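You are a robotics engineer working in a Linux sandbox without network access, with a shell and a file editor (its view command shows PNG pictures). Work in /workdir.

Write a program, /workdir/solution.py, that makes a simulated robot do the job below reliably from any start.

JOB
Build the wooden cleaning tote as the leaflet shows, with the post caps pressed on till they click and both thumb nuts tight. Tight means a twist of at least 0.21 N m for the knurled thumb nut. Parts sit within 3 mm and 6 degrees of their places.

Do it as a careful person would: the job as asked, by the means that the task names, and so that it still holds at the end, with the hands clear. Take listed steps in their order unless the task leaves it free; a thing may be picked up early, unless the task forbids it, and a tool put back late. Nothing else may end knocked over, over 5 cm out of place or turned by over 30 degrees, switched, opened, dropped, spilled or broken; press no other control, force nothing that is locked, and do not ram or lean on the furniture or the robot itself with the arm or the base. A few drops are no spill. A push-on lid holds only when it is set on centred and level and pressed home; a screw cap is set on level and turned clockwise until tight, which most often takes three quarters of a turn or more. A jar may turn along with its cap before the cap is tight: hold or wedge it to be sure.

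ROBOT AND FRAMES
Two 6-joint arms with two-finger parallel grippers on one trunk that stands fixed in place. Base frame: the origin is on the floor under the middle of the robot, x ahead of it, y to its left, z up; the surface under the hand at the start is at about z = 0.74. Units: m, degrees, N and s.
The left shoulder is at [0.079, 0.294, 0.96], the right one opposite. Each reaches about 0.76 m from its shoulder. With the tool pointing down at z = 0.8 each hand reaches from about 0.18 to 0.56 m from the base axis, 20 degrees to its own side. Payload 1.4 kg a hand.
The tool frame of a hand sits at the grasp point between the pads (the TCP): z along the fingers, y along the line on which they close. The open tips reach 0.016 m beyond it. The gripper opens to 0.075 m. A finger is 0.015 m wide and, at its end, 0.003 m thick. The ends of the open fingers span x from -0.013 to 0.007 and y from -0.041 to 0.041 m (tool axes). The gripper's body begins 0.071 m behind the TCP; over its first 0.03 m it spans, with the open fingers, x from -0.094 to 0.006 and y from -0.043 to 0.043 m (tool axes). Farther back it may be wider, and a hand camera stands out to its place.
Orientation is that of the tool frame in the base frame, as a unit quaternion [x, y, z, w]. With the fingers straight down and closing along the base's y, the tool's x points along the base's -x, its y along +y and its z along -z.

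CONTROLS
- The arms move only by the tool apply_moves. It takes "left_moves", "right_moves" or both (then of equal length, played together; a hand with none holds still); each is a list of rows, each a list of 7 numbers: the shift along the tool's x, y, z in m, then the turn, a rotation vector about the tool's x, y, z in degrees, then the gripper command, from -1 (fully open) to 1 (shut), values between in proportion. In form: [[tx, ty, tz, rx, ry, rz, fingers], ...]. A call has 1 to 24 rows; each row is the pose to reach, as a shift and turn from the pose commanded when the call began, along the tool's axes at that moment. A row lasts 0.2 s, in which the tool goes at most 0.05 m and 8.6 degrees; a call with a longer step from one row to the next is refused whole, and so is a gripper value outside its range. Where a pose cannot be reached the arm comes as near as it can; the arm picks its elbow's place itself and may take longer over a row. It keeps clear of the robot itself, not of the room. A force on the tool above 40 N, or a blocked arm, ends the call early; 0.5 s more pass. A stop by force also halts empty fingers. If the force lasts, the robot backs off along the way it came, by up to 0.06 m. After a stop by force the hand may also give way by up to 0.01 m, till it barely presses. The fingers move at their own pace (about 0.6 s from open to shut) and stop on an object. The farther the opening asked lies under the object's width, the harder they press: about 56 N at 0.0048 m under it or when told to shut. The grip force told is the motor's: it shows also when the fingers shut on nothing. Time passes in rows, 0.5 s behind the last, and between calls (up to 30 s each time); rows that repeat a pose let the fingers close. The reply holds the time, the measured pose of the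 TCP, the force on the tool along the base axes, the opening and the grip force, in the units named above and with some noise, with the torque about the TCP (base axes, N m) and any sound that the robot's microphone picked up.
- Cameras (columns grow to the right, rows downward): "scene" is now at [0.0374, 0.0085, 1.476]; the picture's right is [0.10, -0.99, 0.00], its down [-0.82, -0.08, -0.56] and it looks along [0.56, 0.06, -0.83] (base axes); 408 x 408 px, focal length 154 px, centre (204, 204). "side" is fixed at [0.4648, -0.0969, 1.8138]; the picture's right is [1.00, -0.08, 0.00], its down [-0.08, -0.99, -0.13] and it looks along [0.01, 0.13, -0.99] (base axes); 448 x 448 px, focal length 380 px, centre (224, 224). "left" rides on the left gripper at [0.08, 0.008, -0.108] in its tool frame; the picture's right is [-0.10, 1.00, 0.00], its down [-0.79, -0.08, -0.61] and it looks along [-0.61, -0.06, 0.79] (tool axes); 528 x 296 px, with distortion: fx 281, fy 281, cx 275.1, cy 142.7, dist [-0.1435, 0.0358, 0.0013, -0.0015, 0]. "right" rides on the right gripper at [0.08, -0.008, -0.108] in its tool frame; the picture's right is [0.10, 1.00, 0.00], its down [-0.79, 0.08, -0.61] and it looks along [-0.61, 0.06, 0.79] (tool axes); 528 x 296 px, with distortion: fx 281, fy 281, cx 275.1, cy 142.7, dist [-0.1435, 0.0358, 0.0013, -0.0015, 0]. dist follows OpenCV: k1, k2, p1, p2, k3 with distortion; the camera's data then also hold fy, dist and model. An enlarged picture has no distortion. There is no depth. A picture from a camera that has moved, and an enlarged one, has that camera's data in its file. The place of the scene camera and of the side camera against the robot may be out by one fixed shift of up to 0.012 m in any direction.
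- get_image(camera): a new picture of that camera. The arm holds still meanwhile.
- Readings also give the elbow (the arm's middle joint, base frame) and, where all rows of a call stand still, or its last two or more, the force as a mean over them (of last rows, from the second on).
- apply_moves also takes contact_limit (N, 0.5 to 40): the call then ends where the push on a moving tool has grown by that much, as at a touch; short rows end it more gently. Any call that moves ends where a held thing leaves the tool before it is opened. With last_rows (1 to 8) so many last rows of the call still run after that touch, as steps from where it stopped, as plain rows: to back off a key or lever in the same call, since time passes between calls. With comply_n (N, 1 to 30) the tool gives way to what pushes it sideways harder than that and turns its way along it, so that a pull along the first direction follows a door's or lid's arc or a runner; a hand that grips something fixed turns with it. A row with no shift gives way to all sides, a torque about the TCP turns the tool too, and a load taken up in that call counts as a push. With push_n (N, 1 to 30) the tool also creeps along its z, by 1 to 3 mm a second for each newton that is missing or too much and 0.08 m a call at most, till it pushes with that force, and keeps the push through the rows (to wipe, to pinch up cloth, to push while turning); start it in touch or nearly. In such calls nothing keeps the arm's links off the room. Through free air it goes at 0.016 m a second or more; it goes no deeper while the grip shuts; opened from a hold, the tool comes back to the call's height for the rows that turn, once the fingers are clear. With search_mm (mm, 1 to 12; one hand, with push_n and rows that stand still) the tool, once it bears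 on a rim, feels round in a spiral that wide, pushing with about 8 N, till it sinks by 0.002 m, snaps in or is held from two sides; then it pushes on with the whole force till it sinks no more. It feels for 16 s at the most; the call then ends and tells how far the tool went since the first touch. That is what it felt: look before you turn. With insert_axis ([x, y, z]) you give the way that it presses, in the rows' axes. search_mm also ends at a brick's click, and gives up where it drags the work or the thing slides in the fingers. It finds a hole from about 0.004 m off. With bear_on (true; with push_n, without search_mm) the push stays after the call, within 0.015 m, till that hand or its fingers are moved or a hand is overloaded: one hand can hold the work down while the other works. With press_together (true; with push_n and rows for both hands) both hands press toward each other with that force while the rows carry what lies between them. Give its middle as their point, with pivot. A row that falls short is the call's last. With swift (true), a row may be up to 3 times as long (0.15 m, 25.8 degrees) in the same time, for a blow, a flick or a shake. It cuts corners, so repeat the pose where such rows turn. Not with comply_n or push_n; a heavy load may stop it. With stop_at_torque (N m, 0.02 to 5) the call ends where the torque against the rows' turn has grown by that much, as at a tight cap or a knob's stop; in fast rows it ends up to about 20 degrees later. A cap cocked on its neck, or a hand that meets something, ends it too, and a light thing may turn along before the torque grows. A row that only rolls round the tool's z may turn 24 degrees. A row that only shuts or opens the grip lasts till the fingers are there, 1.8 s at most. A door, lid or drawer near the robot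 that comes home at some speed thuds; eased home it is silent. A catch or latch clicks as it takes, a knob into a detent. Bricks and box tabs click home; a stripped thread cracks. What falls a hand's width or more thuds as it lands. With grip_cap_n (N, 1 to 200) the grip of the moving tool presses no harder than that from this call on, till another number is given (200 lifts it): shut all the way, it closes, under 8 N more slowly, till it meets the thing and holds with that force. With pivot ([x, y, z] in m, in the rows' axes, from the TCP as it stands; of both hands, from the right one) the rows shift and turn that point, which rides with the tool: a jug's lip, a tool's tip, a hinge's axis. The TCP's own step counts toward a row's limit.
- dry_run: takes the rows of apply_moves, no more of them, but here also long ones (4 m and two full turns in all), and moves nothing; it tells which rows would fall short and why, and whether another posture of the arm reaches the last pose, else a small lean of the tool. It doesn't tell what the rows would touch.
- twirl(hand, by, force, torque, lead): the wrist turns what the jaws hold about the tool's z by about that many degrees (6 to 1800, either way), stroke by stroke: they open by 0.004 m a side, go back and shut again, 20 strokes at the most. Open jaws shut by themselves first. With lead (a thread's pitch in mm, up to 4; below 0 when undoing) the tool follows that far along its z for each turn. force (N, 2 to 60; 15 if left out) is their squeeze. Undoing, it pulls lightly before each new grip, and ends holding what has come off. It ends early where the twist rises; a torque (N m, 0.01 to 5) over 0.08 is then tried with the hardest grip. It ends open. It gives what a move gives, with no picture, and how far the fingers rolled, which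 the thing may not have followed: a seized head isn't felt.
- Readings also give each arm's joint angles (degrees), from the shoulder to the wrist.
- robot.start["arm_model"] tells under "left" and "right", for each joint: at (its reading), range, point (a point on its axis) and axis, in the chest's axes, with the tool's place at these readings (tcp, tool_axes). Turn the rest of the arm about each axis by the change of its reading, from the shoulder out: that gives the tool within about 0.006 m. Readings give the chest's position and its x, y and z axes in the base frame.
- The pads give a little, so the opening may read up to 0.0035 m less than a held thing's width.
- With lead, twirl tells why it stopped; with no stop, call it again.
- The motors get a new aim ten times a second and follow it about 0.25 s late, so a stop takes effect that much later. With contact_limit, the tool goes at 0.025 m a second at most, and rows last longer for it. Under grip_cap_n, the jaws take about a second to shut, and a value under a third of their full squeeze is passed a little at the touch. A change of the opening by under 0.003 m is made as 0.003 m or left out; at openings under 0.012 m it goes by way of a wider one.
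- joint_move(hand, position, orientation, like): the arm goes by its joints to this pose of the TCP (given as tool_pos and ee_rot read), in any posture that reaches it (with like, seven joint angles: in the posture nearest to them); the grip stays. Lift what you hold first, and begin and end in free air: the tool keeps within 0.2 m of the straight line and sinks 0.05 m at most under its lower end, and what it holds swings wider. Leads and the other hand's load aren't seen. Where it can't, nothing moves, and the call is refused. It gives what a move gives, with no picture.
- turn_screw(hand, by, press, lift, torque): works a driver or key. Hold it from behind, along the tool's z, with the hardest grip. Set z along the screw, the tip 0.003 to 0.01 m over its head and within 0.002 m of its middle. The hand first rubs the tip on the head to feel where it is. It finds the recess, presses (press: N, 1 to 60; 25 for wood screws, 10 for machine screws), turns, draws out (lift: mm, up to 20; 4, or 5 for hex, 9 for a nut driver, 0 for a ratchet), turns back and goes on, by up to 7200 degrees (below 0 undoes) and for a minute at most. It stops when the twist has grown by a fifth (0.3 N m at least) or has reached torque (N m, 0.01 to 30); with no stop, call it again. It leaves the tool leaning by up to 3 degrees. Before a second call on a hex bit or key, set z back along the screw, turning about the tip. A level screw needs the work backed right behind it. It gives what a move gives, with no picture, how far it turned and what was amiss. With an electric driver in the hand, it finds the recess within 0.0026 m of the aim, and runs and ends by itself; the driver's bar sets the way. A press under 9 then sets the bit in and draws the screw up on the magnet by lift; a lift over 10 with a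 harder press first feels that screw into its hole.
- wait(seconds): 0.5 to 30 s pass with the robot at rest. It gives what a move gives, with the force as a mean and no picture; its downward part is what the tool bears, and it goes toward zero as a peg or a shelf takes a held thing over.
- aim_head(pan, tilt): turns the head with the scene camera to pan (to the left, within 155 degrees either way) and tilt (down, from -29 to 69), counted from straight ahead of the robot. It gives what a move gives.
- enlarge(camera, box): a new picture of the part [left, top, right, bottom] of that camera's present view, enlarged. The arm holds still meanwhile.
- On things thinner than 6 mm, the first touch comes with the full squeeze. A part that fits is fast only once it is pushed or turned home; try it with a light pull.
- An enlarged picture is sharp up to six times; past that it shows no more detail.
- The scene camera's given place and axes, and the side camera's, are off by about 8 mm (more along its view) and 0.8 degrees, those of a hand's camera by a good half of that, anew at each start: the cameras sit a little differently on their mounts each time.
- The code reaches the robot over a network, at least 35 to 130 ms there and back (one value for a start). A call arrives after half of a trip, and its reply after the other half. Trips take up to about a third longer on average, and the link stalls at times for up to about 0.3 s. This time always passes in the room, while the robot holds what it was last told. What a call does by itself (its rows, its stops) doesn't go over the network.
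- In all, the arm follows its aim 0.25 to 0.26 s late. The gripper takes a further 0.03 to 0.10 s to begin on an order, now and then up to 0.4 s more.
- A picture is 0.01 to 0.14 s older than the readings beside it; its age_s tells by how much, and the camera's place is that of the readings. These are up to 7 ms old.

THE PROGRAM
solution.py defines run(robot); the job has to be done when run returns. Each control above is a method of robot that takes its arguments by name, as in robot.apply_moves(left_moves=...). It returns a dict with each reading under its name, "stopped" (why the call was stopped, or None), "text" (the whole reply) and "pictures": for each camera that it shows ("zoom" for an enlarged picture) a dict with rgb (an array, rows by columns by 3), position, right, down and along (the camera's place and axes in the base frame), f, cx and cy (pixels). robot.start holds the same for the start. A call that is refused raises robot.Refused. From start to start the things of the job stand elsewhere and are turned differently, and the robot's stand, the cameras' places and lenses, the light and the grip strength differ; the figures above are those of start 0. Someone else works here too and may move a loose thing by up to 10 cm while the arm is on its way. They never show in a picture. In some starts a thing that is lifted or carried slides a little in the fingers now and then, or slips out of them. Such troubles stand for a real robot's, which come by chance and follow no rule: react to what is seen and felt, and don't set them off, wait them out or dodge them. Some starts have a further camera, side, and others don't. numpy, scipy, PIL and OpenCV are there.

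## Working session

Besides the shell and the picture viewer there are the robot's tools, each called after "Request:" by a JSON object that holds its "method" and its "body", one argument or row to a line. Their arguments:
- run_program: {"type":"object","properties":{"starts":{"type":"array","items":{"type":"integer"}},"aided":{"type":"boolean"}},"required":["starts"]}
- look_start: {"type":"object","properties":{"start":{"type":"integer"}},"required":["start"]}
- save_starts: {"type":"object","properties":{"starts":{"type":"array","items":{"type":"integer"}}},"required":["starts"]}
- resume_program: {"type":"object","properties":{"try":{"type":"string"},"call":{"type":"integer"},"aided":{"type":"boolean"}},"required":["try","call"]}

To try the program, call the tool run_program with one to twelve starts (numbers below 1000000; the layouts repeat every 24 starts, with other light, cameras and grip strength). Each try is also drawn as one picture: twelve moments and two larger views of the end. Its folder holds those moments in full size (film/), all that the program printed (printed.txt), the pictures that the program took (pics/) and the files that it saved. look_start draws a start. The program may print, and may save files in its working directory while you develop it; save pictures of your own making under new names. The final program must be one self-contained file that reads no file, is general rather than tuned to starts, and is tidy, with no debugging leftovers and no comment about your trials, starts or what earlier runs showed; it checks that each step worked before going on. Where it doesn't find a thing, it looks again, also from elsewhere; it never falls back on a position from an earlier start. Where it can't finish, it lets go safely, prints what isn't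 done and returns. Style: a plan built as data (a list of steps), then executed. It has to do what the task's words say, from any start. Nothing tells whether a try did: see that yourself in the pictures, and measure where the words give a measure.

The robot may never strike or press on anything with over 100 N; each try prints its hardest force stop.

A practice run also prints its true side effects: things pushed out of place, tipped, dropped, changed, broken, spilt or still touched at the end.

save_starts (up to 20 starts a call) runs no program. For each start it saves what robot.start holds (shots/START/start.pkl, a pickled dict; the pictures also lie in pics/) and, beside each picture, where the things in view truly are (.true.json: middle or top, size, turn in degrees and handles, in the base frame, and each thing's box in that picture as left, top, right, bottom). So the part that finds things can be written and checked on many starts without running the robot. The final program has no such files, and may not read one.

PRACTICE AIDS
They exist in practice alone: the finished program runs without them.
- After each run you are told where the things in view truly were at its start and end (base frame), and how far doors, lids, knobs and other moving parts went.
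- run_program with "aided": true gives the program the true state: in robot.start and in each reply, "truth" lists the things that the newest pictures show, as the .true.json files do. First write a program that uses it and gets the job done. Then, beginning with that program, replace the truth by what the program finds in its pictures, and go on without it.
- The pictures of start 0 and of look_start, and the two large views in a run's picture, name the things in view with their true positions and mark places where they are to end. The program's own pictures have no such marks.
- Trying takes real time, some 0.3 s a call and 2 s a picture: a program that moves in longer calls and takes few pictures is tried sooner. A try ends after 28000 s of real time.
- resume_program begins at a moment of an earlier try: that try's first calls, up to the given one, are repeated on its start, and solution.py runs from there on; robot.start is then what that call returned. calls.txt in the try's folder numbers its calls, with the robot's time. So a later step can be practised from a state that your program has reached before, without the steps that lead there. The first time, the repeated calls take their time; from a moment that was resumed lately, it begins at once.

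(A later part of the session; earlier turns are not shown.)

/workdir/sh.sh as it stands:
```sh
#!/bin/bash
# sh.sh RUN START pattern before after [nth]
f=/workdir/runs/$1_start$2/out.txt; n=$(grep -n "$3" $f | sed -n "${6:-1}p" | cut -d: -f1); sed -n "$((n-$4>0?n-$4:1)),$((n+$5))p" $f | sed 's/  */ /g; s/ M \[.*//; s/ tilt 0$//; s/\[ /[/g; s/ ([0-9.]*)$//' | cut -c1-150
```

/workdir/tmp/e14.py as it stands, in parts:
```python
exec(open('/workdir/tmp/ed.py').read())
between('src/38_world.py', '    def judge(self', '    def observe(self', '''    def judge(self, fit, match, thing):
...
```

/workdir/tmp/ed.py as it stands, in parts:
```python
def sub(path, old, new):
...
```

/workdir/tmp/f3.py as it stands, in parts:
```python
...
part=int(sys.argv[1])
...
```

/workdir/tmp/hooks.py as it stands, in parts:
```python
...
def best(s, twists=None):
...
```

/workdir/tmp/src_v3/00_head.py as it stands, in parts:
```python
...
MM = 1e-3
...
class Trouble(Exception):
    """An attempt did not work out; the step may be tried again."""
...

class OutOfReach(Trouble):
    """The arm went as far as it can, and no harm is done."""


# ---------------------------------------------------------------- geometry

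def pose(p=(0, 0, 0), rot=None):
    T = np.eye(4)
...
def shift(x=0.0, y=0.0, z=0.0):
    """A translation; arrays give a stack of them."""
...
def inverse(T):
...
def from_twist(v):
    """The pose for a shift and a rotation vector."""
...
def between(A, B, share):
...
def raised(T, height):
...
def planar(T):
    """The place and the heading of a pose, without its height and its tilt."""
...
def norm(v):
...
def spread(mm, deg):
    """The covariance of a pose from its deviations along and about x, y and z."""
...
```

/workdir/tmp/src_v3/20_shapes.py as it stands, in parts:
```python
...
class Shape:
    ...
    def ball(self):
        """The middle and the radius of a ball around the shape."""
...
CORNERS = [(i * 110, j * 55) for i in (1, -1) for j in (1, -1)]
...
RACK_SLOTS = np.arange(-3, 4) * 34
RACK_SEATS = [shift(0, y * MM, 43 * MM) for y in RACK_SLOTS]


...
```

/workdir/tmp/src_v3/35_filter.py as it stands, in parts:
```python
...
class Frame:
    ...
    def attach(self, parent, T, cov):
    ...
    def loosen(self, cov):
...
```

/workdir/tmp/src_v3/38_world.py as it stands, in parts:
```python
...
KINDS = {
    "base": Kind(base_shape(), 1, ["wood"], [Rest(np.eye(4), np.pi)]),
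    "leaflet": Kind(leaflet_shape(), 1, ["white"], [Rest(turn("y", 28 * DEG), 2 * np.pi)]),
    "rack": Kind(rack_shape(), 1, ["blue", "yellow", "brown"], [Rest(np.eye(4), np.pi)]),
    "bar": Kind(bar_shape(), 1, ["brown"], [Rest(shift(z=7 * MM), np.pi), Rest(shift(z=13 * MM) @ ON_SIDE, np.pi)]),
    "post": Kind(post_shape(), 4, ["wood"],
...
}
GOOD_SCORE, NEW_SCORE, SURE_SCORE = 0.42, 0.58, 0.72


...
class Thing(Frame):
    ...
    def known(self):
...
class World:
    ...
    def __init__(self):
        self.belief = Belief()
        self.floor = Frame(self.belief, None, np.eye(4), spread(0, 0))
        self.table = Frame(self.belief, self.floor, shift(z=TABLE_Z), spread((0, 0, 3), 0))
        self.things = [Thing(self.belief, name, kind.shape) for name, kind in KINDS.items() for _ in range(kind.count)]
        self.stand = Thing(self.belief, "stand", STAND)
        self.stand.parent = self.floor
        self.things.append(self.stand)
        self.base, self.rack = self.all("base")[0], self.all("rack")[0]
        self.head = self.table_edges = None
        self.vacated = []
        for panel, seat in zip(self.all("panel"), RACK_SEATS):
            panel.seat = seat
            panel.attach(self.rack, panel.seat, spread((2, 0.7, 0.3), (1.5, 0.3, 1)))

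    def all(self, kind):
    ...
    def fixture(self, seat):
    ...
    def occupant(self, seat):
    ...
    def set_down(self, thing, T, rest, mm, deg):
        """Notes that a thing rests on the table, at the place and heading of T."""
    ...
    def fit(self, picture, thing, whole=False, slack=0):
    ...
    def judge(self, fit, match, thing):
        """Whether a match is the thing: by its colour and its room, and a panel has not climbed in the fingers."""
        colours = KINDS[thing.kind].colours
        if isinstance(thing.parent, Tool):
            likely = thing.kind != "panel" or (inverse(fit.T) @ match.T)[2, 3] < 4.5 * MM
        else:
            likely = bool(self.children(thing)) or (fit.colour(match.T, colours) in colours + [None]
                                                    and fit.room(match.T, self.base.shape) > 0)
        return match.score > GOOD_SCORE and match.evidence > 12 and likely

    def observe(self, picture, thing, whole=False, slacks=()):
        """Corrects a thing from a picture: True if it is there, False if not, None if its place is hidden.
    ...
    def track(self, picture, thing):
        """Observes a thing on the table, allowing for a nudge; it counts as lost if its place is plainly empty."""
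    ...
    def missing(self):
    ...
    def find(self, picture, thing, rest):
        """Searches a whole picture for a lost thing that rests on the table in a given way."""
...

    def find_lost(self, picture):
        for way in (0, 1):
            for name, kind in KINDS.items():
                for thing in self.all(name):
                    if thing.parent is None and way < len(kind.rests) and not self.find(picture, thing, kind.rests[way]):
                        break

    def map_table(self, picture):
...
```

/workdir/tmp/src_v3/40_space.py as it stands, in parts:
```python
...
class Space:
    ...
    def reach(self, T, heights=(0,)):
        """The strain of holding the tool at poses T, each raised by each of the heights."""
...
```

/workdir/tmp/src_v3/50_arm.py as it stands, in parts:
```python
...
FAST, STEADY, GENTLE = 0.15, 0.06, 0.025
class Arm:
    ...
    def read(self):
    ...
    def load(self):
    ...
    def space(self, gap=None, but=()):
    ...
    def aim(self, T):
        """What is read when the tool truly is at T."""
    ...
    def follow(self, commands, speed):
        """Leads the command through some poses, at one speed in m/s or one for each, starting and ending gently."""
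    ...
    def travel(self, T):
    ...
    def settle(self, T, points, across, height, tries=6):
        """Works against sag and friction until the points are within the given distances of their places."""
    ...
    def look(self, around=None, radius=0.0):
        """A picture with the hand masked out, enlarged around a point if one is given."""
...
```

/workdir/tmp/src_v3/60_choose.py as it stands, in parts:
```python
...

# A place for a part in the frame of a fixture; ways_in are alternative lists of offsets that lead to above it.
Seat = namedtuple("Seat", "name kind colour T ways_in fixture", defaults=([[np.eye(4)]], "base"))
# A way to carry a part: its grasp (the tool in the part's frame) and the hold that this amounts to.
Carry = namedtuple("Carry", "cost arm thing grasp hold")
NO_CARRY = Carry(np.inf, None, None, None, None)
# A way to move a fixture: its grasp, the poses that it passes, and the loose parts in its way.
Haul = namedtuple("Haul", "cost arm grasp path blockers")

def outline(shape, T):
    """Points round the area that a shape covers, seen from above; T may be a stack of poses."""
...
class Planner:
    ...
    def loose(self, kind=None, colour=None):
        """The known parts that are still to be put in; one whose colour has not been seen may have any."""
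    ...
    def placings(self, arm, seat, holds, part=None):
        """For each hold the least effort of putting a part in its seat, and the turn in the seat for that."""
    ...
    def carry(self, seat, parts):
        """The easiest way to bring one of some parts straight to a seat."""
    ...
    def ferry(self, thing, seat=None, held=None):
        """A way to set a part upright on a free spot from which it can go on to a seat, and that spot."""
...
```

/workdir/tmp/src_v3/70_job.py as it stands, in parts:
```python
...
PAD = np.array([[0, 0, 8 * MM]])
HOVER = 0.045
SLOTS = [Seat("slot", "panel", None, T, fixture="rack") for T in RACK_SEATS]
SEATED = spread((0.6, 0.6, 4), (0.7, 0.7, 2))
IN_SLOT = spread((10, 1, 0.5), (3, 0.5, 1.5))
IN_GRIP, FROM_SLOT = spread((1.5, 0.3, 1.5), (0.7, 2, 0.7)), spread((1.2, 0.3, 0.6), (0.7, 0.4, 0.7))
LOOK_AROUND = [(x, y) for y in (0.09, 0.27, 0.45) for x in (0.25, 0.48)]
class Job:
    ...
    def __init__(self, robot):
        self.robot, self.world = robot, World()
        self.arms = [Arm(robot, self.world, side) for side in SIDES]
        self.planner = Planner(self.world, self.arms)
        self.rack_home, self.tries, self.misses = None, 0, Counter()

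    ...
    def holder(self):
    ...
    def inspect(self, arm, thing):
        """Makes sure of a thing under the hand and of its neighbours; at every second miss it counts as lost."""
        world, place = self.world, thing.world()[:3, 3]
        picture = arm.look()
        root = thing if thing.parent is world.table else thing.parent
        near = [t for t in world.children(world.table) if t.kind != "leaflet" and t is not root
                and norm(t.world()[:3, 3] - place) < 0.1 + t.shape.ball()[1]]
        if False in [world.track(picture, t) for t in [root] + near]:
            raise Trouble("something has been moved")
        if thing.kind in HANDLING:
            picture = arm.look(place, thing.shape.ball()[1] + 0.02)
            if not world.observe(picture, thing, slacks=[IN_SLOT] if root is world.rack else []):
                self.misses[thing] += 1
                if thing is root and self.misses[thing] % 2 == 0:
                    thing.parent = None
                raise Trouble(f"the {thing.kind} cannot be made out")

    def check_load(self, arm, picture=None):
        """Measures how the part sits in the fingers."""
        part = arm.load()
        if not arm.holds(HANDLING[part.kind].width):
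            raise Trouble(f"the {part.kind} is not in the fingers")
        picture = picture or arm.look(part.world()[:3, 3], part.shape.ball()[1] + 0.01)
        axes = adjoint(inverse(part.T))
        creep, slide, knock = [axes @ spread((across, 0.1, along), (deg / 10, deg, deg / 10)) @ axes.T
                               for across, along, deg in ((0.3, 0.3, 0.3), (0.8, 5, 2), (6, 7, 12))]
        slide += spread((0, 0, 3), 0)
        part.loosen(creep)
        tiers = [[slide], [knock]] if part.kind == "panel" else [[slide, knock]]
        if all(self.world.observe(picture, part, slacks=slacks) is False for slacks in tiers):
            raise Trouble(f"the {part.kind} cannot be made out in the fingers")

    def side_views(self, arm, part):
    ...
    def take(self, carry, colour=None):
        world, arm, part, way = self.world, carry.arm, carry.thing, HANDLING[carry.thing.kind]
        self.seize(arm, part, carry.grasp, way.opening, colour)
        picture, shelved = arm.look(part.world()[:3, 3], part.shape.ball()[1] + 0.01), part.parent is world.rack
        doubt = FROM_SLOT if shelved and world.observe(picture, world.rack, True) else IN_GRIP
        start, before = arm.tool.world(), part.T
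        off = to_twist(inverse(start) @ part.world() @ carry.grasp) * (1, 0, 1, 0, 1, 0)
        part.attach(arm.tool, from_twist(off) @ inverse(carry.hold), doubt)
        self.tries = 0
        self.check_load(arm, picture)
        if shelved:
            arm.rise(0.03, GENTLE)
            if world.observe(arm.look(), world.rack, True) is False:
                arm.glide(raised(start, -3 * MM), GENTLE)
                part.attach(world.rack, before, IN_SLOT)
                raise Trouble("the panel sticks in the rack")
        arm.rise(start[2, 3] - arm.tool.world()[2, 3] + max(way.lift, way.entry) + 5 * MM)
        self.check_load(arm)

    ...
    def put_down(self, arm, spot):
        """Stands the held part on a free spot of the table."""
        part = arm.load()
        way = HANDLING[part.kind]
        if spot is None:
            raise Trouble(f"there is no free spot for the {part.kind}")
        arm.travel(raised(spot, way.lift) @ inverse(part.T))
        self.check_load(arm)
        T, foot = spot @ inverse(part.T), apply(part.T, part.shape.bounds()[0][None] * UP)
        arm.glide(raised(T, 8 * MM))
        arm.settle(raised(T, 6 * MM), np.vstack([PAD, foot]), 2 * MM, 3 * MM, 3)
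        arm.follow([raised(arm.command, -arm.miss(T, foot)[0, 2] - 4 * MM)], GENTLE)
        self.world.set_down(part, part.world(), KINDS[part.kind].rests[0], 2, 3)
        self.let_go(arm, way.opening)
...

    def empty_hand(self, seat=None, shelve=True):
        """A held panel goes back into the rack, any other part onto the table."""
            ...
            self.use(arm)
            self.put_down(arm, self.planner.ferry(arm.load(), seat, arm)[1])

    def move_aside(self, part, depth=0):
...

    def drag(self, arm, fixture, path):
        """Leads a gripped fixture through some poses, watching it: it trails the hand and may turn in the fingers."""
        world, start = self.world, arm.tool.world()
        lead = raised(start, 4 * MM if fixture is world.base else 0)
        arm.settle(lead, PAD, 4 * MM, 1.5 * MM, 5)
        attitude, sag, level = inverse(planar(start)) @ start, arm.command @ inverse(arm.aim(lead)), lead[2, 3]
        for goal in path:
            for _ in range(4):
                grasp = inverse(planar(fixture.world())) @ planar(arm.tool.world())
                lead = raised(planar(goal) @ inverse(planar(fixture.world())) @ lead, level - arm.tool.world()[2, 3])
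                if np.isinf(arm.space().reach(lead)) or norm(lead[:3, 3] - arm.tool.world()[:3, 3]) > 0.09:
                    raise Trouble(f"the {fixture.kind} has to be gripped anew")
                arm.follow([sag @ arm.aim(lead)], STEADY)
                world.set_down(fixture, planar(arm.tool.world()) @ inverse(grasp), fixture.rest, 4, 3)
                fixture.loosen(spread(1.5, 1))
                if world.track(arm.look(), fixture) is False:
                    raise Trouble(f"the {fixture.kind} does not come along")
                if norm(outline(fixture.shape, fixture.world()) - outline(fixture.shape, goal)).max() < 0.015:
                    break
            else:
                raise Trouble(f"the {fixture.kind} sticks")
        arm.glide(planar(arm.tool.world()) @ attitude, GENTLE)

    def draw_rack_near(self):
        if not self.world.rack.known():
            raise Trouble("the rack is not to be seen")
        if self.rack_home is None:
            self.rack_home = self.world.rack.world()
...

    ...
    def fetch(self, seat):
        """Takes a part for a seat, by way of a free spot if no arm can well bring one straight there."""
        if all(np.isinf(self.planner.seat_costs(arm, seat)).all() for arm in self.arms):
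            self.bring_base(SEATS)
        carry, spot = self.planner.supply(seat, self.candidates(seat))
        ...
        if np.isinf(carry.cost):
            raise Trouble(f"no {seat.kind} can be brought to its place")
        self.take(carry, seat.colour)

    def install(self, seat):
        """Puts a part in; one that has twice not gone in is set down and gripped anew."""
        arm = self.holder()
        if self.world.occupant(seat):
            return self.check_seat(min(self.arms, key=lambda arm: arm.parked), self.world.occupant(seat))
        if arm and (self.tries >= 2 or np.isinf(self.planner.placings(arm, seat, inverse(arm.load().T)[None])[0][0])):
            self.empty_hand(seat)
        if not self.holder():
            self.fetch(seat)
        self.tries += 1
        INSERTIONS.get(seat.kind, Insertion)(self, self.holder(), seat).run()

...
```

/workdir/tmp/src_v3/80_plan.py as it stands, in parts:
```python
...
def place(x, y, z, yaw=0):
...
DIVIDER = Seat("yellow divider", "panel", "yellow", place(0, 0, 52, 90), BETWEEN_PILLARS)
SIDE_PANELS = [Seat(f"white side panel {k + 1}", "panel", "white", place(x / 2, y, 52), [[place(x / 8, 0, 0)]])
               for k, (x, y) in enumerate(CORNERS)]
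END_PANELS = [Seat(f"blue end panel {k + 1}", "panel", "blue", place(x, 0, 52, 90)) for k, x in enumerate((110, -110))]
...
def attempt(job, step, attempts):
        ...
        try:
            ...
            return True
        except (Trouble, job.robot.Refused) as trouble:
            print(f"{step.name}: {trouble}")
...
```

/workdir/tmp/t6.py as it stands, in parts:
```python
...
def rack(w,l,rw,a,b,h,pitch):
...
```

```bash
cd /workdir && ./sh.sh 025 18 "holds the hand back" 30 14; echo ------; ./sh.sh 025 18 "holds the hand back" 16 10 2
```

```text
[408 626] check_seat panel [0.6 -0.9 1.6]
[408 626] STEP put in the white side panel 2 real 717 cpu 119
[408 626] carry 0.2 left
[408 626] route room 40 mid 39 24 via [-15 10 101 61 -4 -34 4 16 104 57 -2 -50]
[409 631] swing l p[373. 390. 862.] q[23. 21. 107. 50. -1. -65.]
[410 631] see#163 rack True s0.56 e1552 su1 tier0/3 None d [1.5 -0.4 -0.2 -0.1 -0.1 -0.2] 
[410 631] see base None
[410 631] see#165 bar True s0.85 e72 su5 tier0/1 brown d [-0.1 0.5 0.4 0.3 0. 0. ] 
[411 631] see#166 panel True s0.88 e455 su12 tier0/1 white d [-0.6 0.5 -0.2 0.8 -0.1 -0.1] 
[412 634] settle True [-0. -0.2 1. ]
[414 637] settle True [0.4 0.7 0.4]
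[415 638] grip 3.5
[416 638] see#167 rack True s0.47 e1111 su1 tier0/1 None d [0.9 -0.3 -0.3 -0.1 0. -0.2] 
[416 638] see#168 panel True s0.86 e287 su1 tier1/2 white d [0.8 0.2 1.2 0.2 -0.8 0.1] 
[418 641] see#169 rack True s0.50 e1095 su1 tier0/1 None d [-0. -0.4 0.6 0. 0. -0. ] 
[420 643] see#170 panel True s0.73 e222 su1 tier0/2 white d [-0.3 -0. 0.7 -0. 0.1 -0.1] 
[420 643] route room 36 mid 40 15 via [-15 -2 80 69 -1 -30 -48 1 88 50 -2 21]
[422 652] .34 [15.7 1.5 102.6 15.7 1.4 102.9] lag [-0.3 1.1 -2.6] F [-4.5 3.6 -0.6]
[422 652] swing l p[289. 105. 923.] q[-48. 12. 103. 60. -1. 47.]
[423 652] see#171 base True s0.84 e651 su2 tier0/1 brown d [-1.9 -2.4 -1.1 -0.4 0.1 0.5] 
[424 652] see#172 panel True s0.86 e261 su10 tier0/1 white d [-0.5 0.1 0.6 -0.1 -0.7 0.1] 
[424 652] see#173 base True s0.80 e665 su28 tier0/1 brown d [1.5 2.7 0.8 0.2 -0.2 -0.2] 
[425 655] .3 [10.5 -0.1 91.4 10.5 -0.7 90.6] lag [0.1 -2.7 0. ] F [-0.9 1.2 1.4]
[426 656] .1 [11.9 -1.1 90.5 11.9 -1.4 90. ] lag [0.7 -3.6 0.9] F [-1.1 -0.2 -0.6]
[427 656] .1 [12.8 -0.6 90.2 12.8 -0.5 90. ] lag [0.7 -4. 1.6] F [-0.3 1.6 -1. ]
[427 656] settle True [-0.6 1. -0.8 -0.4 1. -1. ]
[428 658] .4 [11.5 2.6 86.1 11.4 2.3 89.3] lag [-1.4 9.5 -4.9] F [3. -5. 5.8]
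[429 659] .1 [10.4 2.4 85.3 10.3 2.2 88.9] lag [-2.5 15.2 -7.7] F [1. -4. 5.8]
[430 659] .1 [8.8 2.5 84.7 8.8 2. 87.8] lag [-3.7 20.2 -9.5] F [0.7 -2.9 8. ]
[431 661] .4 [11.5 2.4 84.9 11.4 1.8 88.6] lag [0.4 2.3 -0.5] F [1.2 -1.3 2.1]
[431 661] PRINT put in the white side panel 2: something holds the hand back
[432 663] recover missing []
[432 663] route room 14 mid 40 37 via [-19 -7 74 63 2 -3 -5 3 96 59 -5 -24]
[434 672] .34 [-1.5 3. 99.1 -1.5 4. 99.6] lag [-2.4 -0.7 -4.7] F [0.8 0.7 0.1]
[434 672] swing l p[374. 394. 910.] q[24. 17. 101. 58. 1. -64.]
[435 672] see#174 panel True s0.82 e240 su3 tier1/2 white d [-1.6 -0.1 -4.3 0.2 2.8 -0. ] 
[435 672] see#175 rack True s0.62 e1446 su1 tier0/3 None d [1.1 -0.1 0.2 0.2 0.1 -0.1] 
[436 676] .10 [3.2 -2.7 61. 3.2 -3.7 59.5] lag [2.5 1.7 -0.3] F [1.1 1.4 1.4]
[437 676] .1 [1.8 -2.7 58.8 1.8 -3.2 58.1] lag [4.2 2.4 1.4] F [-0.4 -0.8 0.1]
[438 677] .1 [0.4 -0.9 58.3 0.4 -1.1 58.4] lag [4.3 2.6 2.8] F [-1.7 -0.6 -0.8]
[438 677] settle True [-1. -0.4 -1.7 -1.1 -0.4 -1.6]
[439 679] .8 [-2.1 3.9 35.2 -2.1 3.8 36. ] lag [-3.2 -1.4 -3.7] F [0.3 0.2 0.8]
[440 680] .1 [-0.5 0.2 31. -0.5 0. 31.2] lag [-2.5 -1.5 -1.8] F [-3.6 -1.4 1.7]
[440 680] settle True [0.2 0.5 -1. 0.1 0.5 -0.8]
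[441 680] see#176 panel True s0.89 e279 su0 tier0/1 white d [0.3 0. -1. 0. 0.2 0.1] 
------
[1149 1827] see#403 nut True s0.79 e248 su2 tier0/1 yellow d [-0.1 -0. -0.8 -0. -0. -0. ] 
[1149 1827] sight h 0.4 yaw -94.0 [348.7 159.6]
[1150 1829] settle True [-0.2 0.3 0.7]
[1151 1830] grip 26.7
[1152 1834] REPLY apply_moves stopped in row 14 (left hand): the torque grew by the amount asked; the commanded pose is now the measured one ['stopped
[1152 1834] turned True Mz -0.11 F [3. -0.8 1.1] lag 0.0 q6 -25.6
[1159 1842] prove True Mz 0.43 F [-1.1 1.1 0.3] lag 3.8 q6 -19.7
[1161 1844] grip 49.7
[1161 1844] turn_once True n32
[1162 1846] STEP put the rack back real 1985 cpu 235
[1162 1846] best_haul rack 0.6 left [404.4 401.3] -> [518. 407.3] turn 2 blockers []
[1162 1846] route room 37 mid 36 34 via [-18 -3 105 54 1 -38 6 -1 103 46 -2 -24]
[1163 1851] swing l p[373. 401. 819.] q[25. 25. 112. 39. -0. -63.]
[1164 1851] see#404 rack True s0.70 e2277 su2 tier0/3 None d [-0.3 -0.2 -0.8 -0.1 0.3 -0.3] 
[1164 1851] see base None
[1165 1853] settle True [-0.9 -1.2 1.7]
[1169 1858] PRINT put the rack back: something holds the hand back
[1170 1862] recover missing []
[1170 1862] best_haul rack 0.6 left [404.3 401.3] -> [518. 407.3] turn 2 blockers []
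[1170 1862] route room 40 mid 40 34 via [26 19 104 57 0 -62 27 20 112 49 0 -62]
[1171 1864] swing l p[342. 405. 823.] q[28. 19. 119. 37. -1. -61.]
[1172 1864] see#406 rack True s0.72 e2301 su0 tier0/1 None d [0.1 0.3 -0.3 0. 0.1 -0.1] 
[1172 1864] see base None
[1173 1865] settle True [-0.1 0.4 2.8]
[1175 1869] settle True [-0.8 -0.1 0.8]
[1176 1870] grip 21.1
[1176 1870] settle True [0. 0. 0.]
```

```bash
cd /workdir && ./sh.sh 025 21 "the cap cannot be made out" 12 60
```

```text
[732 1117] .2 [0.7 -0.2 -0.3] lag [1.6 -0.4 -19.4] F [1.3 -1.3 8.9]
[733 1119] .7 [0.3 -0.4 0.5] lag [1.5 -0.7 0.6] F [-5.3 2.9 -2.3]
[734 1120] grip 43.8
[735 1122] STEP put in the post cap 4 real 1238 cpu 181
[735 1122] carry inf None
[735 1122] ferry cap [628.2 -442.7] 2.5 right [350. -110.]
[735 1122] route room 30 mid 40 40 via [16 27 80 72 0 19 50 12 94 74 0 10]
[736 1128] swing l p[78. 515. 980.] q[86. -3. 107. 78. 0. 3.]
[736 1128] route room 40 mid 40 33 via [-63 15 89 64 -11 10 -25 40 66 55 4 -2]
[737 1134] swing r p[622. -442. 807.] q[-14. 61. 53. 39. -0. 2.]
[738 1134] see#287 cap True s0.76 e166 su4 tier1/2 brown d [12.3 1.5 0.1 -0.2 -0.3 0. ] 
[739 1134] see#288 cap False s0.10 e-124 su3 tier0/1 white d [0.7 0. 1.2 -0. -0.2 0. ] 
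[739 1134] PRINT put in the post cap 4: the cap cannot be made out
[740 1137] recover missing []
[740 1137] carry inf None
[740 1137] ferry cap [639.7 -444.1] 3.4 right [350. -110.]
[740 1137] route room 40 mid 40 32 via [-16 59 49 40 -7 -8 -17 58 58 29 -14 -17]
[741 1140] swing r p[637. -445. 809.] q[-18. 57. 65. 22. -22. -25.]
[742 1140] see#289 cap False s0.22 e-31 su39 tier0/3 white d [9.8 4.5 12.1 0.3 -1.8 0.4] 
[742 1140] PRINT put in the post cap 4: something has been moved
[743 1144] route room 40 mid 40 40 via [-41 35 61 59 -14 -17 -63 16 85 67 -7 -9]
[744 1149] swing r p[80. -518. 975.] q[-85. -3. 108. 77. -1. 1.]
[752 1149] see#290 base True s0.73 e3059 su4 tier0/1 brown d [0.1 -0. 1.1 -0.1 -0.1 0.2] 
[752 1149] see#291 rack True s0.79 e2027 su21 tier0/1 None d [-2.3 0. 0.3 0. 0.1 0.2] 
[752 1149] see#292 bar True s0.88 e310 su2 tier0/1 brown d [-0.1 0.2 -0.1 -0. -0. 0.2] 
[752 1149] see#293 nut True s0.87 e115 su0 tier0/1 yellow d [0. -0. -0. 0. -0. 0.] 
[752 1149] see#294 nut True s0.89 e104 su0 tier0/1 yellow d [0. 0. -0. 0. 0. 0.] 
[752 1149] find leaflet False
[752 1149] see#295 cap True s0.87 e101 su0 tier0/1 brown d [0.1 -0. -0.1 -0. -0. 0. ] 
[752 1149] find cap True [709.3 -452.4 747.1]
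[752 1149] survey missing []
[752 1149] recover missing []
[752 1149] carry inf None
[752 1149] ferry cap [709.3 -452.4] 15.5 right [350. -110.]
[752 1149] route room 40 mid 40 30 via [-56 18 82 56 -8 -1 -31 39 63 39 -12 -1]
[754 1162] swing r p[702. -453. 811.] q[-13. 71. 40. 28. -7. -32.]
[755 1162] see#296 cap True s0.70 e145 su3 tier0/3 brown d [2.1 -0.3 0.3 -0.1 -0.3 -0.1] 
[756 1162] see#297 cap True s0.73 e266 su4 tier0/1 brown d [-0.2 0.4 0.7 -0.3 -0. 0. ] 
[759 1166] settle True [-0.7 1.7 -4.5]
[762 1170] settle True [0.6 -0.5 1. ]
[763 1171] grip 25.7
[764 1171] see#298 cap False s0.34 e23 su14 tier0/3 white d [3.1 -0.4 3.3 1.2 -1. 0. ] 
[764 1171] PRINT put in the post cap 4: the cap cannot be made out in the fingers
[765 1173] recover missing []
[765 1173] route room 40 mid 32 25 via [12 42 46 23 3 -7 37 34 57 36 17 7]
[767 1182] .35 [1.2 2.7 39.3] lag [-2.2 1.3 -6.8] F [-0.5 -1.5 0.7]
[767 1182] swing r p[345. 187. 887.] q[65. 44. 70. 31. 24. 30.]
[768 1182] see#299 base True s0.64 e733 su7 tier0/3 None d [-2.1 -1.5 2.3 -0.2 0.7 0.1] 
[769 1182] see#300 cap True s0.43 e58 su16 tier2/3 brown d [-2. 1. -5.4 5.3 -4.2 0.2] 
[769 1182] see#301 base True s0.65 e633 su4 tier0/3 brown d [-0.8 -1.1 -0.1 -0.4 0. 0.2] 
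[770 1186] .8 [-0.4 1. 23.1] lag [-0.8 0.1 1.5] F [1.1 2.8 0.8]
[770 1186] settle True [1. 0.4 0.1 1. 0.4 0.1]
[771 1187] .2 [0.6 -0. 15.6] lag [0.1 0.6 -0.6] F [-1.2 -0.5 0.4]
[771 1187] settle True [-0. -0.6 0.6 -0. -0.6 0.6]
[772 1187] see#302 cap False s0.35 e20 su1 tier0/3 brown d [-0.1 -0.1 -0.1 -0. -0.1 -0. ] 
[772 1187] PRINT put in the post cap 4: the cap cannot be made out in the fingers
[773 1190] recover missing []
[773 1190] route room 40 mid 32 25 via [64 52 48 48 22 24 64 49 57 41 19 19]
[774 1192] .5 [-1.2 -6.5 27.1] lag [5.8 -1.4 5.1] F [3. 9.7 0.8]
[774 1192] swing r p[340. 190. 881.] q[64. 47. 64. 36. 15. 16.]
[775 1192] see#303 base True s0.67 e619 su3 tier0/3 None d [-0.8 2.2 1.7 0. 0.6 -0.2] 
[776 1192] see#304 cap False s0.39 e35 su1 tier0/3 brown d [0.5 -0.1 -0.2 0.1 -0.2 -0. ] 
[776 1192] PRINT put in the post cap 4: the cap cannot be made out in the fingers
[777 1196] recover missing []
[777 1196] ferry cap [341.1 191. ] 12.6 right [550. 40.]
[777 1196] route room 40 mid 40 28 via [38 31 46 51 1 17 29 42 49 21 2 -22]
[779 1203] swing r p[550. 38. 812.] q[33. 57. 64. 25. -13. -23.]
[780 1203] see#305 cap False s0.29 e-7 su2 tier0/3 brown d [-0.3 -0.1 0.2 0.2 -0.1 -0. ] 
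[780 1203] PRINT put in the post cap 4: the cap cannot be made out in the fingers
[781 1207] recover missing []
[781 1207] ferry cap [551.7 37.4] 1.0 right [350. -110.]
[781 1207] route room 40 mid 35 40 via [32 39 63 44 -22 -26 32 10 112 15 -22 -51]
[782 1211] swing r p[347. -108. 807.] q[24. 16. 133. 11. -33. -60.]
```

```bash
cd /workdir && python3 mont.py tmp/m.png 3 0.6 runs/025_start18/o0171.jpg runs/025_start18/o0172.jpg runs/025_start18/o0173.jpg && ./sh.sh 025 18 "holds the hand back" 0 62 | tail -48
```

```text
[441 680] see#177 rack True s0.54 e1318 su1 tier0/3 None d [-0.5 -0.2 -0.2 0.1 0.3 -0.1] 
[442 682] .1 [0.4 0.4 26.6 0.4 0.8 26.4] lag [-2.9 -1. -2.7] F [5.1 2.5 0. ]
[443 683] .1 [0.5 -0.7 24.5 0.5 -0.7 24. ] lag [-2.5 -1. -2.3] F [-1.8 -0.2 0.1]
[444 684] .1 [0.2 0.3 23.7 0.2 0.7 23.5] lag [-3.1 -0.9 -1.8] F [0.1 0. 0.8]
[445 684] .1 [0.2 -0.2 23.7 0.2 0.2 23.5] lag [-3. -0.9 -1.5] F [0.2 0.1 1.4]
[445 684] settle True [-0.2 -0.2 -0.3 0.2 -0.2 -0.5]
[446 686] .4 [-0.4 -0.5 17. -0.4 -0.3 17.1] lag [-2.5 -1. -3. ] F [-0.6 0.2 0.1]
[447 687] .4 [-0.2 -0.2 10.2 -0.2 -0. 10.3] lag [-2.8 -0.8 -2.7] F [-0.1 0. 0.6]
[448 689] .4 [-0.2 -0.1 0.3 -0.2 0.2 0.2] lag [-3.4 -1.1 -3.7] F [0.2 0.1 2.1]
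[448 689] lower panel True 0.3
[449 690] .1 [-0.3 -0.1 0.5 -0.3 0.2 0.4] lag [-3.4 -1.2 -2.7] F [-1.5 -0.4 0.5]
[450 691] grip 19.7
[452 693] see#178 rack True s0.50 e1119 su0 tier0/3 None d [0.5 -0.1 0.3 0. 0. -0.1] 
[452 693] see base None
[452 693] see#180 bar True s0.80 e84 su1 tier0/1 brown d [0.5 -0.1 0.1 0.1 -0.1 -0. ] 
[453 693] see#181 panel True s0.75 e344 su4 tier0/1 white d [1.5 0.8 -0.3 -2.9 -0.3 -0.2] 
[453 693] carry 0.5 left
[453 693] route room 26 mid 34 24 via [36 12 108 56 -2 -74 19 12 114 68 -3 -67]
[454 697] swing l p[303. 392. 861.] q[28. 8. 124. 46. -2. -60.]
[455 697] see#182 rack True s0.54 e1170 su3 tier0/3 None d [-0.5 0.4 -0.3 -0. 0.1 -0.3] 
[455 697] see base None
[455 697] see#184 bar True s0.85 e157 su3 tier0/1 brown d [0.2 0.4 -0.3 0. 0.2 -0. ] 
[456 697] see#185 panel True s0.86 e434 su2 tier1/2 white d [0.3 -0.9 -0.1 3.7 -0.2 -0. ] 
[457 700] settle True [1.2 1.1 3.8]
[461 705] settle True [-0.5 -0.7 -1.1]
[462 706] grip 3.5
[463 706] see#186 rack True s0.57 e1048 su1 tier0/1 None d [0.7 0.1 -0.7 -0.1 -0. -0.1] 
[463 706] see#187 panel True s0.83 e222 su1 tier0/2 white d [0.4 0. -0. 0.1 -0.3 0.1] 
[465 709] see#188 rack True s0.59 e1137 su0 tier0/1 None d [0.1 0.1 0.2 0. 0. -0. ] 
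[467 712] see#189 panel True s0.77 e243 su2 tier0/2 white d [-0. 0.1 -0.1 0.1 0.1 0.3] 
[467 712] route room 34 mid 33 15 via [-11 5 76 78 -3 -29 -41 -9 89 68 -1 -5]
[469 721] .33 [14.5 0.6 103.2 14.5 0.6 103.2] lag [-0.2 -0.5 -3.5] F [1.4 1.5 0.6]
[469 721] swing l p[290. 106. 927.] q[-47. 13. 102. 61. -1. 47.]
[470 721] see#190 base True s0.81 e653 su1 tier0/1 wood d [1.8 -0.8 -0.4 -0. -0.2 -0.4] 
[471 721] see#191 panel True s0.82 e218 su3 tier0/2 white d [-0.2 0. -0.1 -0.1 0.1 -0.1] 
[471 721] see#192 base True s0.82 e714 su0 tier0/1 wood d [-0.1 -0. -0.1 -0. -0. -0. ] 
[472 723] .3 [14.4 0.2 91.3 14.4 -0.3 90.7] lag [0.2 1.2 -0. ] F [-1.5 1.4 1.3]
[472 723] settle True [0.1 -0.7 0.3 -0.3 -0.7 -0.3]
[473 724] .4 [-0.9 -0.5 80. -0.9 -1. 79.7] lag [0.4 -0.8 3.1] F [3. -7.4 0.8]
[474 725] .1 [-1.1 -0.6 81.3 -1.1 -0.6 80.9] lag [0.5 -1.4 4.3] F [-3.9 2.7 -2.9]
[475 726] .1 [0.5 1.2 82.9 0.5 1.1 83.1] lag [-0.5 -0.8 3.8] F [2.5 -1.8 0. ]
[476 727] .1 [0.1 0.6 82.5 0.1 0.6 82.7] lag [-0.7 -0.8 4.1] F [0.7 -2.1 0.6]
[476 727] settle True [0.6 -0.2 -0.5 0.6 -0.2 -0.3]
[477 727] see#193 panel True s0.90 e39 su1 tier0/1 white d [0. 0. -0. -0. -0. -0.1] 
[477 727] see#194 base True s0.81 e1052 su1 tier0/1 wood d [-1.3 1.2 0.3 0.1 0. 0.3] 
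[478 728] .1 [-0.1 -0.6 81.9 -0.1 -0.9 82.1] lag [-0.4 -1.4 2. ] F [0.7 0.2 -0.2]
[479 729] .1 [1.3 0.4 80.2 1.3 0.2 80.6] lag [-0.8 -0.2 1.4] F [-0.1 -0.5 0.9]
[480 730] .1 [0.7 -0.8 79.2 0.7 -1. 79.4] lag [0.1 -0. 1.4] F [0.8 -1. 0.8]
```

View /workdir/tmp/m.png

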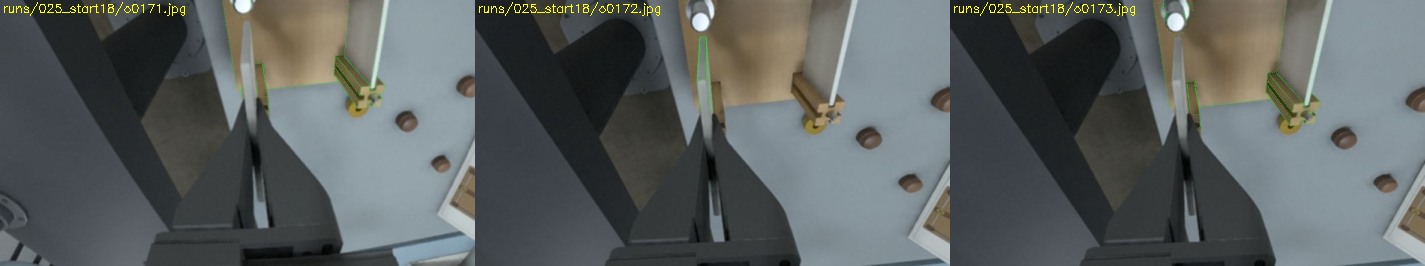

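```bash
cd /workdir && cat > tmp/e26.py <<'EOF'
exec(open('/workdir/tmp/ed.py').read())
J='/workdir/src/70_job.py'; W='/workdir/src/38_world.py'; H='/workdir/src/00_head.py'; C='/workdir/src/60_choose.py'; P='/workdir/src/80_plan.py'
sub(H,'''class OutOfReach(Trouble):
    """The arm went as far as it can, and no harm is done."""
''','''class OutOfReach(Trouble):
    """The arm went as far as it can, and no harm is done."""


class Unclear(Trouble):
    """A part is in the fingers, but the picture does not show how."""
''')
# seats and slots belong to the world
sub(C,'''# A place for a part in the frame of a fixture; ways_in are alternative lists of offsets that lead to above it.
Seat = namedtuple("Seat", "name kind colour T ways_in fixture", defaults=([[np.eye(4)]], "base"))
''','')
sub(J,'''SLOTS = [Seat("slot", "panel", None, T, fixture="rack") for T in RACK_SEATS]
''','')
sub(J,'''IN_SLOT = spread((10, 1, 0.5), (3, 0.5, 1.5))
''','')
sub(W,'''GOOD_SCORE, NEW_SCORE, SURE_SCORE = 0.42, 0.58, 0.72
''','''# A place for a part in the frame of a fixture; ways_in are alternative lists of offsets that lead to above it.
Seat = namedtuple("Seat", "name kind colour T ways_in fixture", defaults=([[np.eye(4)]], "base"))
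SLOTS = [Seat("slot", "panel", None, shift(0, y * MM, 43 * MM), fixture="rack") for y in RACK_SLOTS]
IN_SLOT = spread((10, 1, 0.5), (3, 0.5, 1.5))
# Shares of a shape's edges that a picture has to show; many of the rack's lie in shadow.
RACK_SCORE, GOOD_SCORE, NEW_SCORE, SURE_SCORE = 0.35, 0.42, 0.58, 0.72
''')
sub('/workdir/src/20_shapes.py','''RACK_SEATS = [shift(0, y * MM, 43 * MM) for y in RACK_SLOTS]
''','')
sub(W,'''        for panel, seat in zip(self.all("panel"), RACK_SEATS):
            panel.seat = seat
''','''        for panel, slot in zip(self.all("panel"), SLOTS):
            panel.seat = slot.T
''')
sub(W,'''        return match.score > GOOD_SCORE and match.evidence > 12 and likely
''','''        return match.score > (RACK_SCORE if thing is self.rack else GOOD_SCORE) and match.evidence > 12 and likely
''')
sub(W,'''    def find_lost(self, picture):
        for way in (0, 1):
            for name, kind in KINDS.items():
                for thing in self.all(name):
                    if thing.parent is None and way < len(kind.rests) and not self.find(picture, thing, kind.rests[way]):
                        break
''','''    def find_shelved(self, picture, panel):
        """Looks for a lost panel in the free slots of the rack."""
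        for slot in [slot for slot in SLOTS if not self.occupant(slot)]:
            panel.seat = slot.T
            panel.attach(self.rack, slot.T, IN_SLOT)
            match = self.fit(picture, panel).best()
            if match and match.score > NEW_SCORE and self.observe(picture, panel):
                return
        panel.parent = None

    def find_lost(self, picture):
        for way, (name, kind) in itertools.product((0, 1), KINDS.items()):
            for thing in self.all(name) if way < len(kind.rests) else ():
                if thing.parent is None and not self.find(picture, thing, kind.rests[way]):
                    break
        for thing in self.missing():
            if thing.kind == "panel" and self.rack.known():
                self.find_shelved(picture, thing)
''')
sub(J,'''        """Makes sure of a thing under the hand and of its neighbours; at every second miss it counts as lost."""
''','''        """Makes sure of a thing under the hand and of its neighbours.

        At every second miss it counts as lost; at the others the rack does, whose slots are easily mistaken.
        """
''')
sub(J,'''            picture = arm.look(place, thing.shape.ball()[1] + 0.02)
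            if not world.observe(picture, thing, slacks=[IN_SLOT] if root is world.rack else []):
                self.misses[thing] += 1
                if thing is root and self.misses[thing] % 2 == 0:
                    thing.parent = None
                raise Trouble(f"the {thing.kind} cannot be made out")
''','''            picture, colour = arm.look(place, thing.shape.ball()[1] + 0.02), thing.colour
            seen = world.observe(picture, thing, slacks=[IN_SLOT] if root is world.rack else [])
            if not seen or colour not in (None, thing.colour):
                self.misses[thing] += 1
                if self.misses[thing] % 2 and root is world.rack:
                    root.parent = None
                elif self.misses[thing] % 2 == 0 and not seen:
                    thing.parent = None
                raise Trouble(f"the {thing.kind} is not as it was seen before")
''')
sub(J,'''            raise Trouble(f"the {part.kind} cannot be made out in the fingers")
''','''            raise Unclear(f"the {part.kind} cannot be made out in the fingers")
''')
sub(J,'''        part.attach(arm.tool, from_twist(off) @ inverse(carry.hold), doubt)
        self.tries = 0
''','''        skew = min(map(to_twist, carry.hold @ inverse(carry.grasp) @ way.alike), key=norm)
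        part.attach(arm.tool, from_twist(off) @ inverse(carry.hold), doubt + np.outer(skew, skew))
''')
sub(J,'''        arm.travel(raised(spot, way.lift) @ inverse(part.T))
        self.check_load(arm)
''','''        arm.travel(raised(spot, way.lift) @ inverse(part.T))
        with suppress(Unclear):
            self.check_load(arm)
''')
sub(J,'''            self.put_down(arm, self.planner.ferry(arm.load(), seat, arm)[1])
''','''            onward = seat if seat and seat.kind == arm.load().kind else None
            self.put_down(arm, self.planner.ferry(arm.load(), onward, arm)[1])
''')
between(J,'''    def drag(self, arm, fixture, path):''','''    def draw_rack_near(self):''','''    def drag(self, arm, fixture, path):
        """Leads a gripped fixture through some poses, watching it: it trails the hand and may turn in the fingers."""
        world, start = self.world, arm.tool.world()
        lead = raised(start, 4 * MM if fixture is world.base else 0)
        arm.settle(lead, PAD, 4 * MM, 1.5 * MM, 5)
        attitude, sag, level = inverse(planar(start)) @ start, arm.command @ inverse(arm.aim(lead)), lead[2, 3]
        try:
            for goal in path:
                for _ in range(4):
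                    now, tool = planar(fixture.world()), arm.tool.world()
                    lead = raised(planar(goal) @ inverse(now) @ lead, level - tool[2, 3])
                    if np.isinf(arm.space().reach(lead)) or norm(lead[:3, 3] - tool[:3, 3]) > 0.09:
                        raise Trouble(f"the {fixture.kind} has to be gripped anew")
                    arm.follow([sag @ arm.aim(lead)], STEADY)
                    world.set_down(fixture, planar(arm.tool.world()) @ inverse(planar(tool)) @ now, fixture.rest, 4, 3)
                    fixture.loosen(spread(1.5, 1))
                    if world.track(arm.look(), fixture) is False:
                        raise Trouble(f"the {fixture.kind} does not come along")
                    if norm(outline(fixture.shape, fixture.world()) - outline(fixture.shape, goal)).max() < 0.015:
                        break
                else:
                    raise Trouble(f"the {fixture.kind} sticks")
        finally:
            # With the pull still on, the hand would spring forward as it opens.
            arm.follow([sag @ arm.aim(planar(arm.tool.world()) @ attitude)], GENTLE)

''')
sub(J,'''        """Takes a part for a seat, by way of a free spot if no arm can well bring one straight there."""
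''','''        """Takes a part for a seat, by way of a free spot if no arm can well bring one straight there."""
        self.tries_left = 0
''')
sub(J,'''            raise Trouble(f"no {seat.kind} can be brought to its place")
        self.take(carry, seat.colour)
''','''            raise Trouble(f"no {seat.kind} can be brought to its place")
        self.tries_left = 2
        self.take(carry, seat.colour)

    def suits(self, arm, seat):
        """Whether the part that an arm holds can go into a seat as it is held."""
        return (arm.load() in self.planner.loose(seat.kind, seat.colour)
                and np.isfinite(self.planner.placings(arm, seat, inverse(arm.load().T)[None])[0][0]))
''')
sub(J,'''        if arm and (self.tries >= 2 or np.isinf(self.planner.placings(arm, seat, inverse(arm.load().T)[None])[0][0])):
            self.empty_hand(seat)
        if not self.holder():
            self.fetch(seat)
        self.tries += 1
''','''        if arm and not (self.tries_left and self.suits(arm, seat)):
            self.tries_left = 1
            self.empty_hand(seat)
        if not self.holder():
            self.fetch(seat)
        self.tries_left -= 1
''')
sub(J,'self.rack_home, self.tries, self.misses = None, 0, Counter()','self.rack_home, self.tries_left, self.misses = None, 0, Counter()')
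sub(P,'''SIDE_PANELS = [Seat(f"white side panel {k + 1}", "panel", "white", place(x / 2, y, 52), [[place(x / 8, 0, 0)]])
               for k, (x, y) in enumerate(CORNERS)]''','''SIDE_PANELS = [Seat(f"white side panel {k + 1}", "panel", "white", place(x / 2, y, 52),
                    [[place(x / 8, 0, 4), place(0, 0, 10)]]) for k, (x, y) in enumerate(CORNERS)]''')
sub(P,'except (Trouble, job.robot.Refused) as trouble:','except (Trouble, ValueError, job.robot.Refused) as trouble:')
EOF
cat tmp/ed.py; python3 tmp/e26.py && grep -n "RACK_SEATS\|\.tries\b" src/* tmp/reh.py tmp/f1.py tmp/f3.py tmp/off.py; ./build.sh tmp/hooks.py; cat tmp/reh.py
```

```text
def sub(path, old, new):
    path='/workdir/'+path; s=open(path).read(); assert s.count(old)==1, (path, old[:70], s.count(old)); open(path,'w').write(s.replace(old,new))
def between(path, a, b, new):
    path='/workdir/'+path; s=open(path).read(); assert s.count(a)==1, (path, a, s.count(a)); i=s.index(a); j=s.index(b,i+1); open(path,'w').write(s[:i]+new+s[j:])
built 2595
"""offline rehearsal of the planner: perfect kinematic robot, no vision. usage: reh.py [-v] layout[:seed] ..."""
exec(open('/workdir/tmp/off.py').read())
import traceback, builtins
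V = '-v' in sys.argv
S = dict(t=0.0, ev=[], job=None)
def ev(*a):
    S['ev'].append(' '.join(map(str, a)))
    if V: builtins.print('[%4.0f]' % S['t'], *a, flush=True)
def print(*a): ev('!!', *a)
class Mock:
    class Refused(Exception): pass
    def __init__(s):
        s.start = pickle.load(open('/workdir/shots/0/start.pkl', 'rb'))
        s.rep = {k: v for k, v in s.start.items() if k != 'pictures'}; s.rep.update(text='', stopped=None)
    def apply_moves(s, left_moves=None, right_moves=None, **k):
        side, rows = ('left', left_moves) if left_moves else ('right', right_moves)
        arm = [a for a in S['job'].arms if a.side == side][0]
        rep = s.rep = dict(s.rep); rep['text'] = ''
        T = arm.read()
        for r in rows:
            N = arm.command @ from_twist(np.r_[r[:3], np.array(r[3:6]) * DEG]); q = backward(side, N); S['t'] += .2
            if not np.isfinite(q).all() or (q < JOINT_LOW - 9 * DEG).any() or (q > JOINT_HIGH + 3 * DEG).any():
                rep['text'] = 'out of reach'; ev('   short', side, (N[:3, 3] * 1e3).round(), (q / DEG).round()); break
            T = N
        S['t'] += .6
        sp = Space(S['job'].world, arm.tool, arm.gap()); c = sp.centres(backward(side, T)); d = (BODY.distance(c) - sp.radii).min()
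        if d < 0: ev('   body %.0f' % (d * 1e3), side)
        rep[side + '_tool_pos'] = list(T[:3, 3]); rep[side + '_ee_rot'] = list(Rotation.from_matrix(T[:3, :3]).as_quat())
        rep[side + '_finger_gap'] = arm.opening or S.get('width', .024)
        return rep
    def aim_head(s, **k): pass
Arm.look = lambda s, *a: None
Arm.find_fingers = lambda s: None
World.observe = World.track = lambda s, *a, **k: True
World.find_lost = lambda s, p: None
Job.survey = lambda s: s.use(None)
Job.look_around = lambda s: None
Insertion.holds_fast = lambda s: True
CapInsertion.put_in = lambda s: s.lower(1.5 * MM, 1) or True
_hand = Insertion.hand_over
def turn_once(s):
    s.arm.grip(0); s.arm.send(s.commands(s.stroke, -3 * MM)); s.arm.grip(s.way.opening); ev('   stroke', len(s.stroke)); return True
Tightening.turn_once = turn_once
_seize = Job.seize
def seize(s, arm, thing, *a):
    S['width'] = HANDLING[thing.kind].width if thing.kind in HANDLING else .012
    _seize(s, arm, thing, *a)
Job.seize = seize
def traced(cls, name, show):
    fn = getattr(cls, name)
    def w(s, *a, **k):
        t = time.process_time(); r = fn(s, *a, **k); x = show(s, a, r)
        if x: ev('  ', name, x, '(%.1f)' % (time.process_time() - t))
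        return r
    setattr(cls, name, w)
traced(Planner, 'supply', lambda s, a, r: '%s %.1f %s %s %s' % (a[0].kind, r[0].cost, r[0].arm and r[0].arm.side, r[0].thing and (r[0].thing.world()[:2, 3] * 1e3).round(), '' if r[1] is None else 'FERRY %s' % (r[1][:2, 3] * 1e3).round()))
traced(Job, 'put_down', lambda s, a, r: '%s' % (a[1][:2, 3] * 1e3).round())
traced(Planner, 'hindrance', lambda s, a, r: '%s by %s' % (a[0].kind, r[0].kind))
traced(Planner, 'hemmed_in', lambda s, a, r: [(t.kind, (t.world()[:2, 3] * 1e3).round()) for t in r])
traced(Planner, 'best_haul', lambda s, a, r: '%s %.1f %s %s -> %s turn %.0f blockers %s' % (a[0].kind, r.cost, r.arm.side, (r.path[0][:2, 3] * 1e3).round(), (r.path[-1][:2, 3] * 1e3).round(), wrap(heading(r.path[-1]) - heading(r.path[0])) / DEG, [t.kind for t in r.blockers]))
_init = Job.__init__
def layout(W, n, seed):
    rng = np.random.default_rng(seed); D = pickle.load(open(f'/workdir/tmp/W{n}.pkl', 'rb')); W.table_edges = D[-1]
    G = np.eye(4)
    if seed:
        G = shift(.45 + rng.uniform(-.02, .02), rng.uniform(-.03, .03)) @ turn('z', rng.uniform(-4, 4) * DEG) @ shift(-.45)
    for t, (k, T, c, ok, _) in zip(W.things, D[:-1]):
        t.colour = c
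        if k == 'panel': continue
        if ok: t.attach(W.table, G @ T, spread(1, 1))
    for t, c in zip(W.all('panel'), 'white blue white white yellow blue white'.split()):
        if sorted(str(p.colour) for p in W.all('panel')) != sorted('white blue white white yellow blue white'.split()): 
            for t, c in zip(W.all('panel'), 'white blue white white yellow blue white'.split()): t.colour = c
    def free(t, T, m):
        g = Ground([footprint(o) for o in W.things if o.known() and o is not t and o.kind != 'stand'], W.table_edges)
        return g.clearance(outline(t.shape, T)) > m and T[0, 3] > .18 and T[0, 3] < .66
    for t in W.things:
        if t.parent is None and t.kind in HANDLING:
            while True:
                T = shift(rng.uniform(.2, .6), rng.uniform(-.4, .4)) @ KINDS[t.kind].rests[0].T
                if free(t, T, .03): t.attach(W.table, T, spread(1, 1)); break
        elif seed and t.parent is W.table and t.kind in HANDLING:
            for _ in range(20):
                T = shift(*rng.uniform(-.04, .04, 2)) @ t.T @ turn('z', rng.uniform(-1, 1))
                if free(t, T, .022): t.T = T; break
def init(s, robot):
    _init(s, robot); S['job'] = s; layout(s.world, *S['which']); rng = np.random.default_rng(S['which'][1] + 1000 * S['which'][0])
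    for a in s.arms: a.tool.errors[6:12] = rng.normal(size=6) * Tool.OFFSET * .9
Job.__init__ = init
_attempt = attempt
def attempt(job, step, n):
    if V: ev(step.name)
    step = step._replace(skill=getattr(Job, step.skill.__name__, Job.survey))
    return _attempt(job, step, min(n, 6))
if __name__ == '__main__':
  for a in sys.argv[1:]:
    if a[0] == '-': continue
    S.update(t=0.0, ev=[], which=(int(a.split(':')[0]), int((a + ':0').split(':')[1]))); t0 = time.process_time()
    try: run(Mock())
    except Exception: ev('!! CRASH', traceback.format_exc())
    E = S['ev']; costs = [float(e.split()[2]) for e in E if e.split()[0] == 'supply']
    builtins.print(a, 'OK  ' if any('is built' in e for e in E) else 'FAIL', 't %.0f cpu %.0f' % (S['t'], time.process_time() - t0), 'maxcost %.1f' % max(costs or [0]), 'putdowns', sum('put_down' in e for e in E), 'hauls', [e.split()[1][0] for e in E if 'best_haul' in e], 'strokes', [e.split()[1] for e in E if 'stroke ' in e], flush=True)
    last = None
    for e in E:
        if ('!!' in e and 'is built' not in e or 'short' in e or 'body' in e) and not V and e[:9] + e[-12:] != last: builtins.print('     ', e[:140] if 'CRASH' not in e else e, flush=True); last = e[:9] + e[-12:]Traceback (most recent call last):
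  File "/workdir/tmp/e26.py", line 3, in <module>
    sub(H,'''class OutOfReach(Trouble):
    ~~~^^^^^^^^^^^^^^^^^^^^^^^^^^^^^^^^
        """The arm went as far as it can, and no harm is done."""
        ^^^^^^^^^^^^^^^^^^^^^^^^^^^^^^^^^^^^^^^^^^^^^^^^^^^^^^^^^
    ...<5 lines>...
        """A part is in the fingers, but the picture does not show how."""
        ^^^^^^^^^^^^^^^^^^^^^^^^^^^^^^^^^^^^^^^^^^^^^^^^^^^^^^^^^^^^^^^^^^
    ''')
    ^^^^
  File "<string>", line 2, in sub
FileNotFoundError: [Errno 2] No such file or directory: '/workdir//workdir/src/00_head.py'
```

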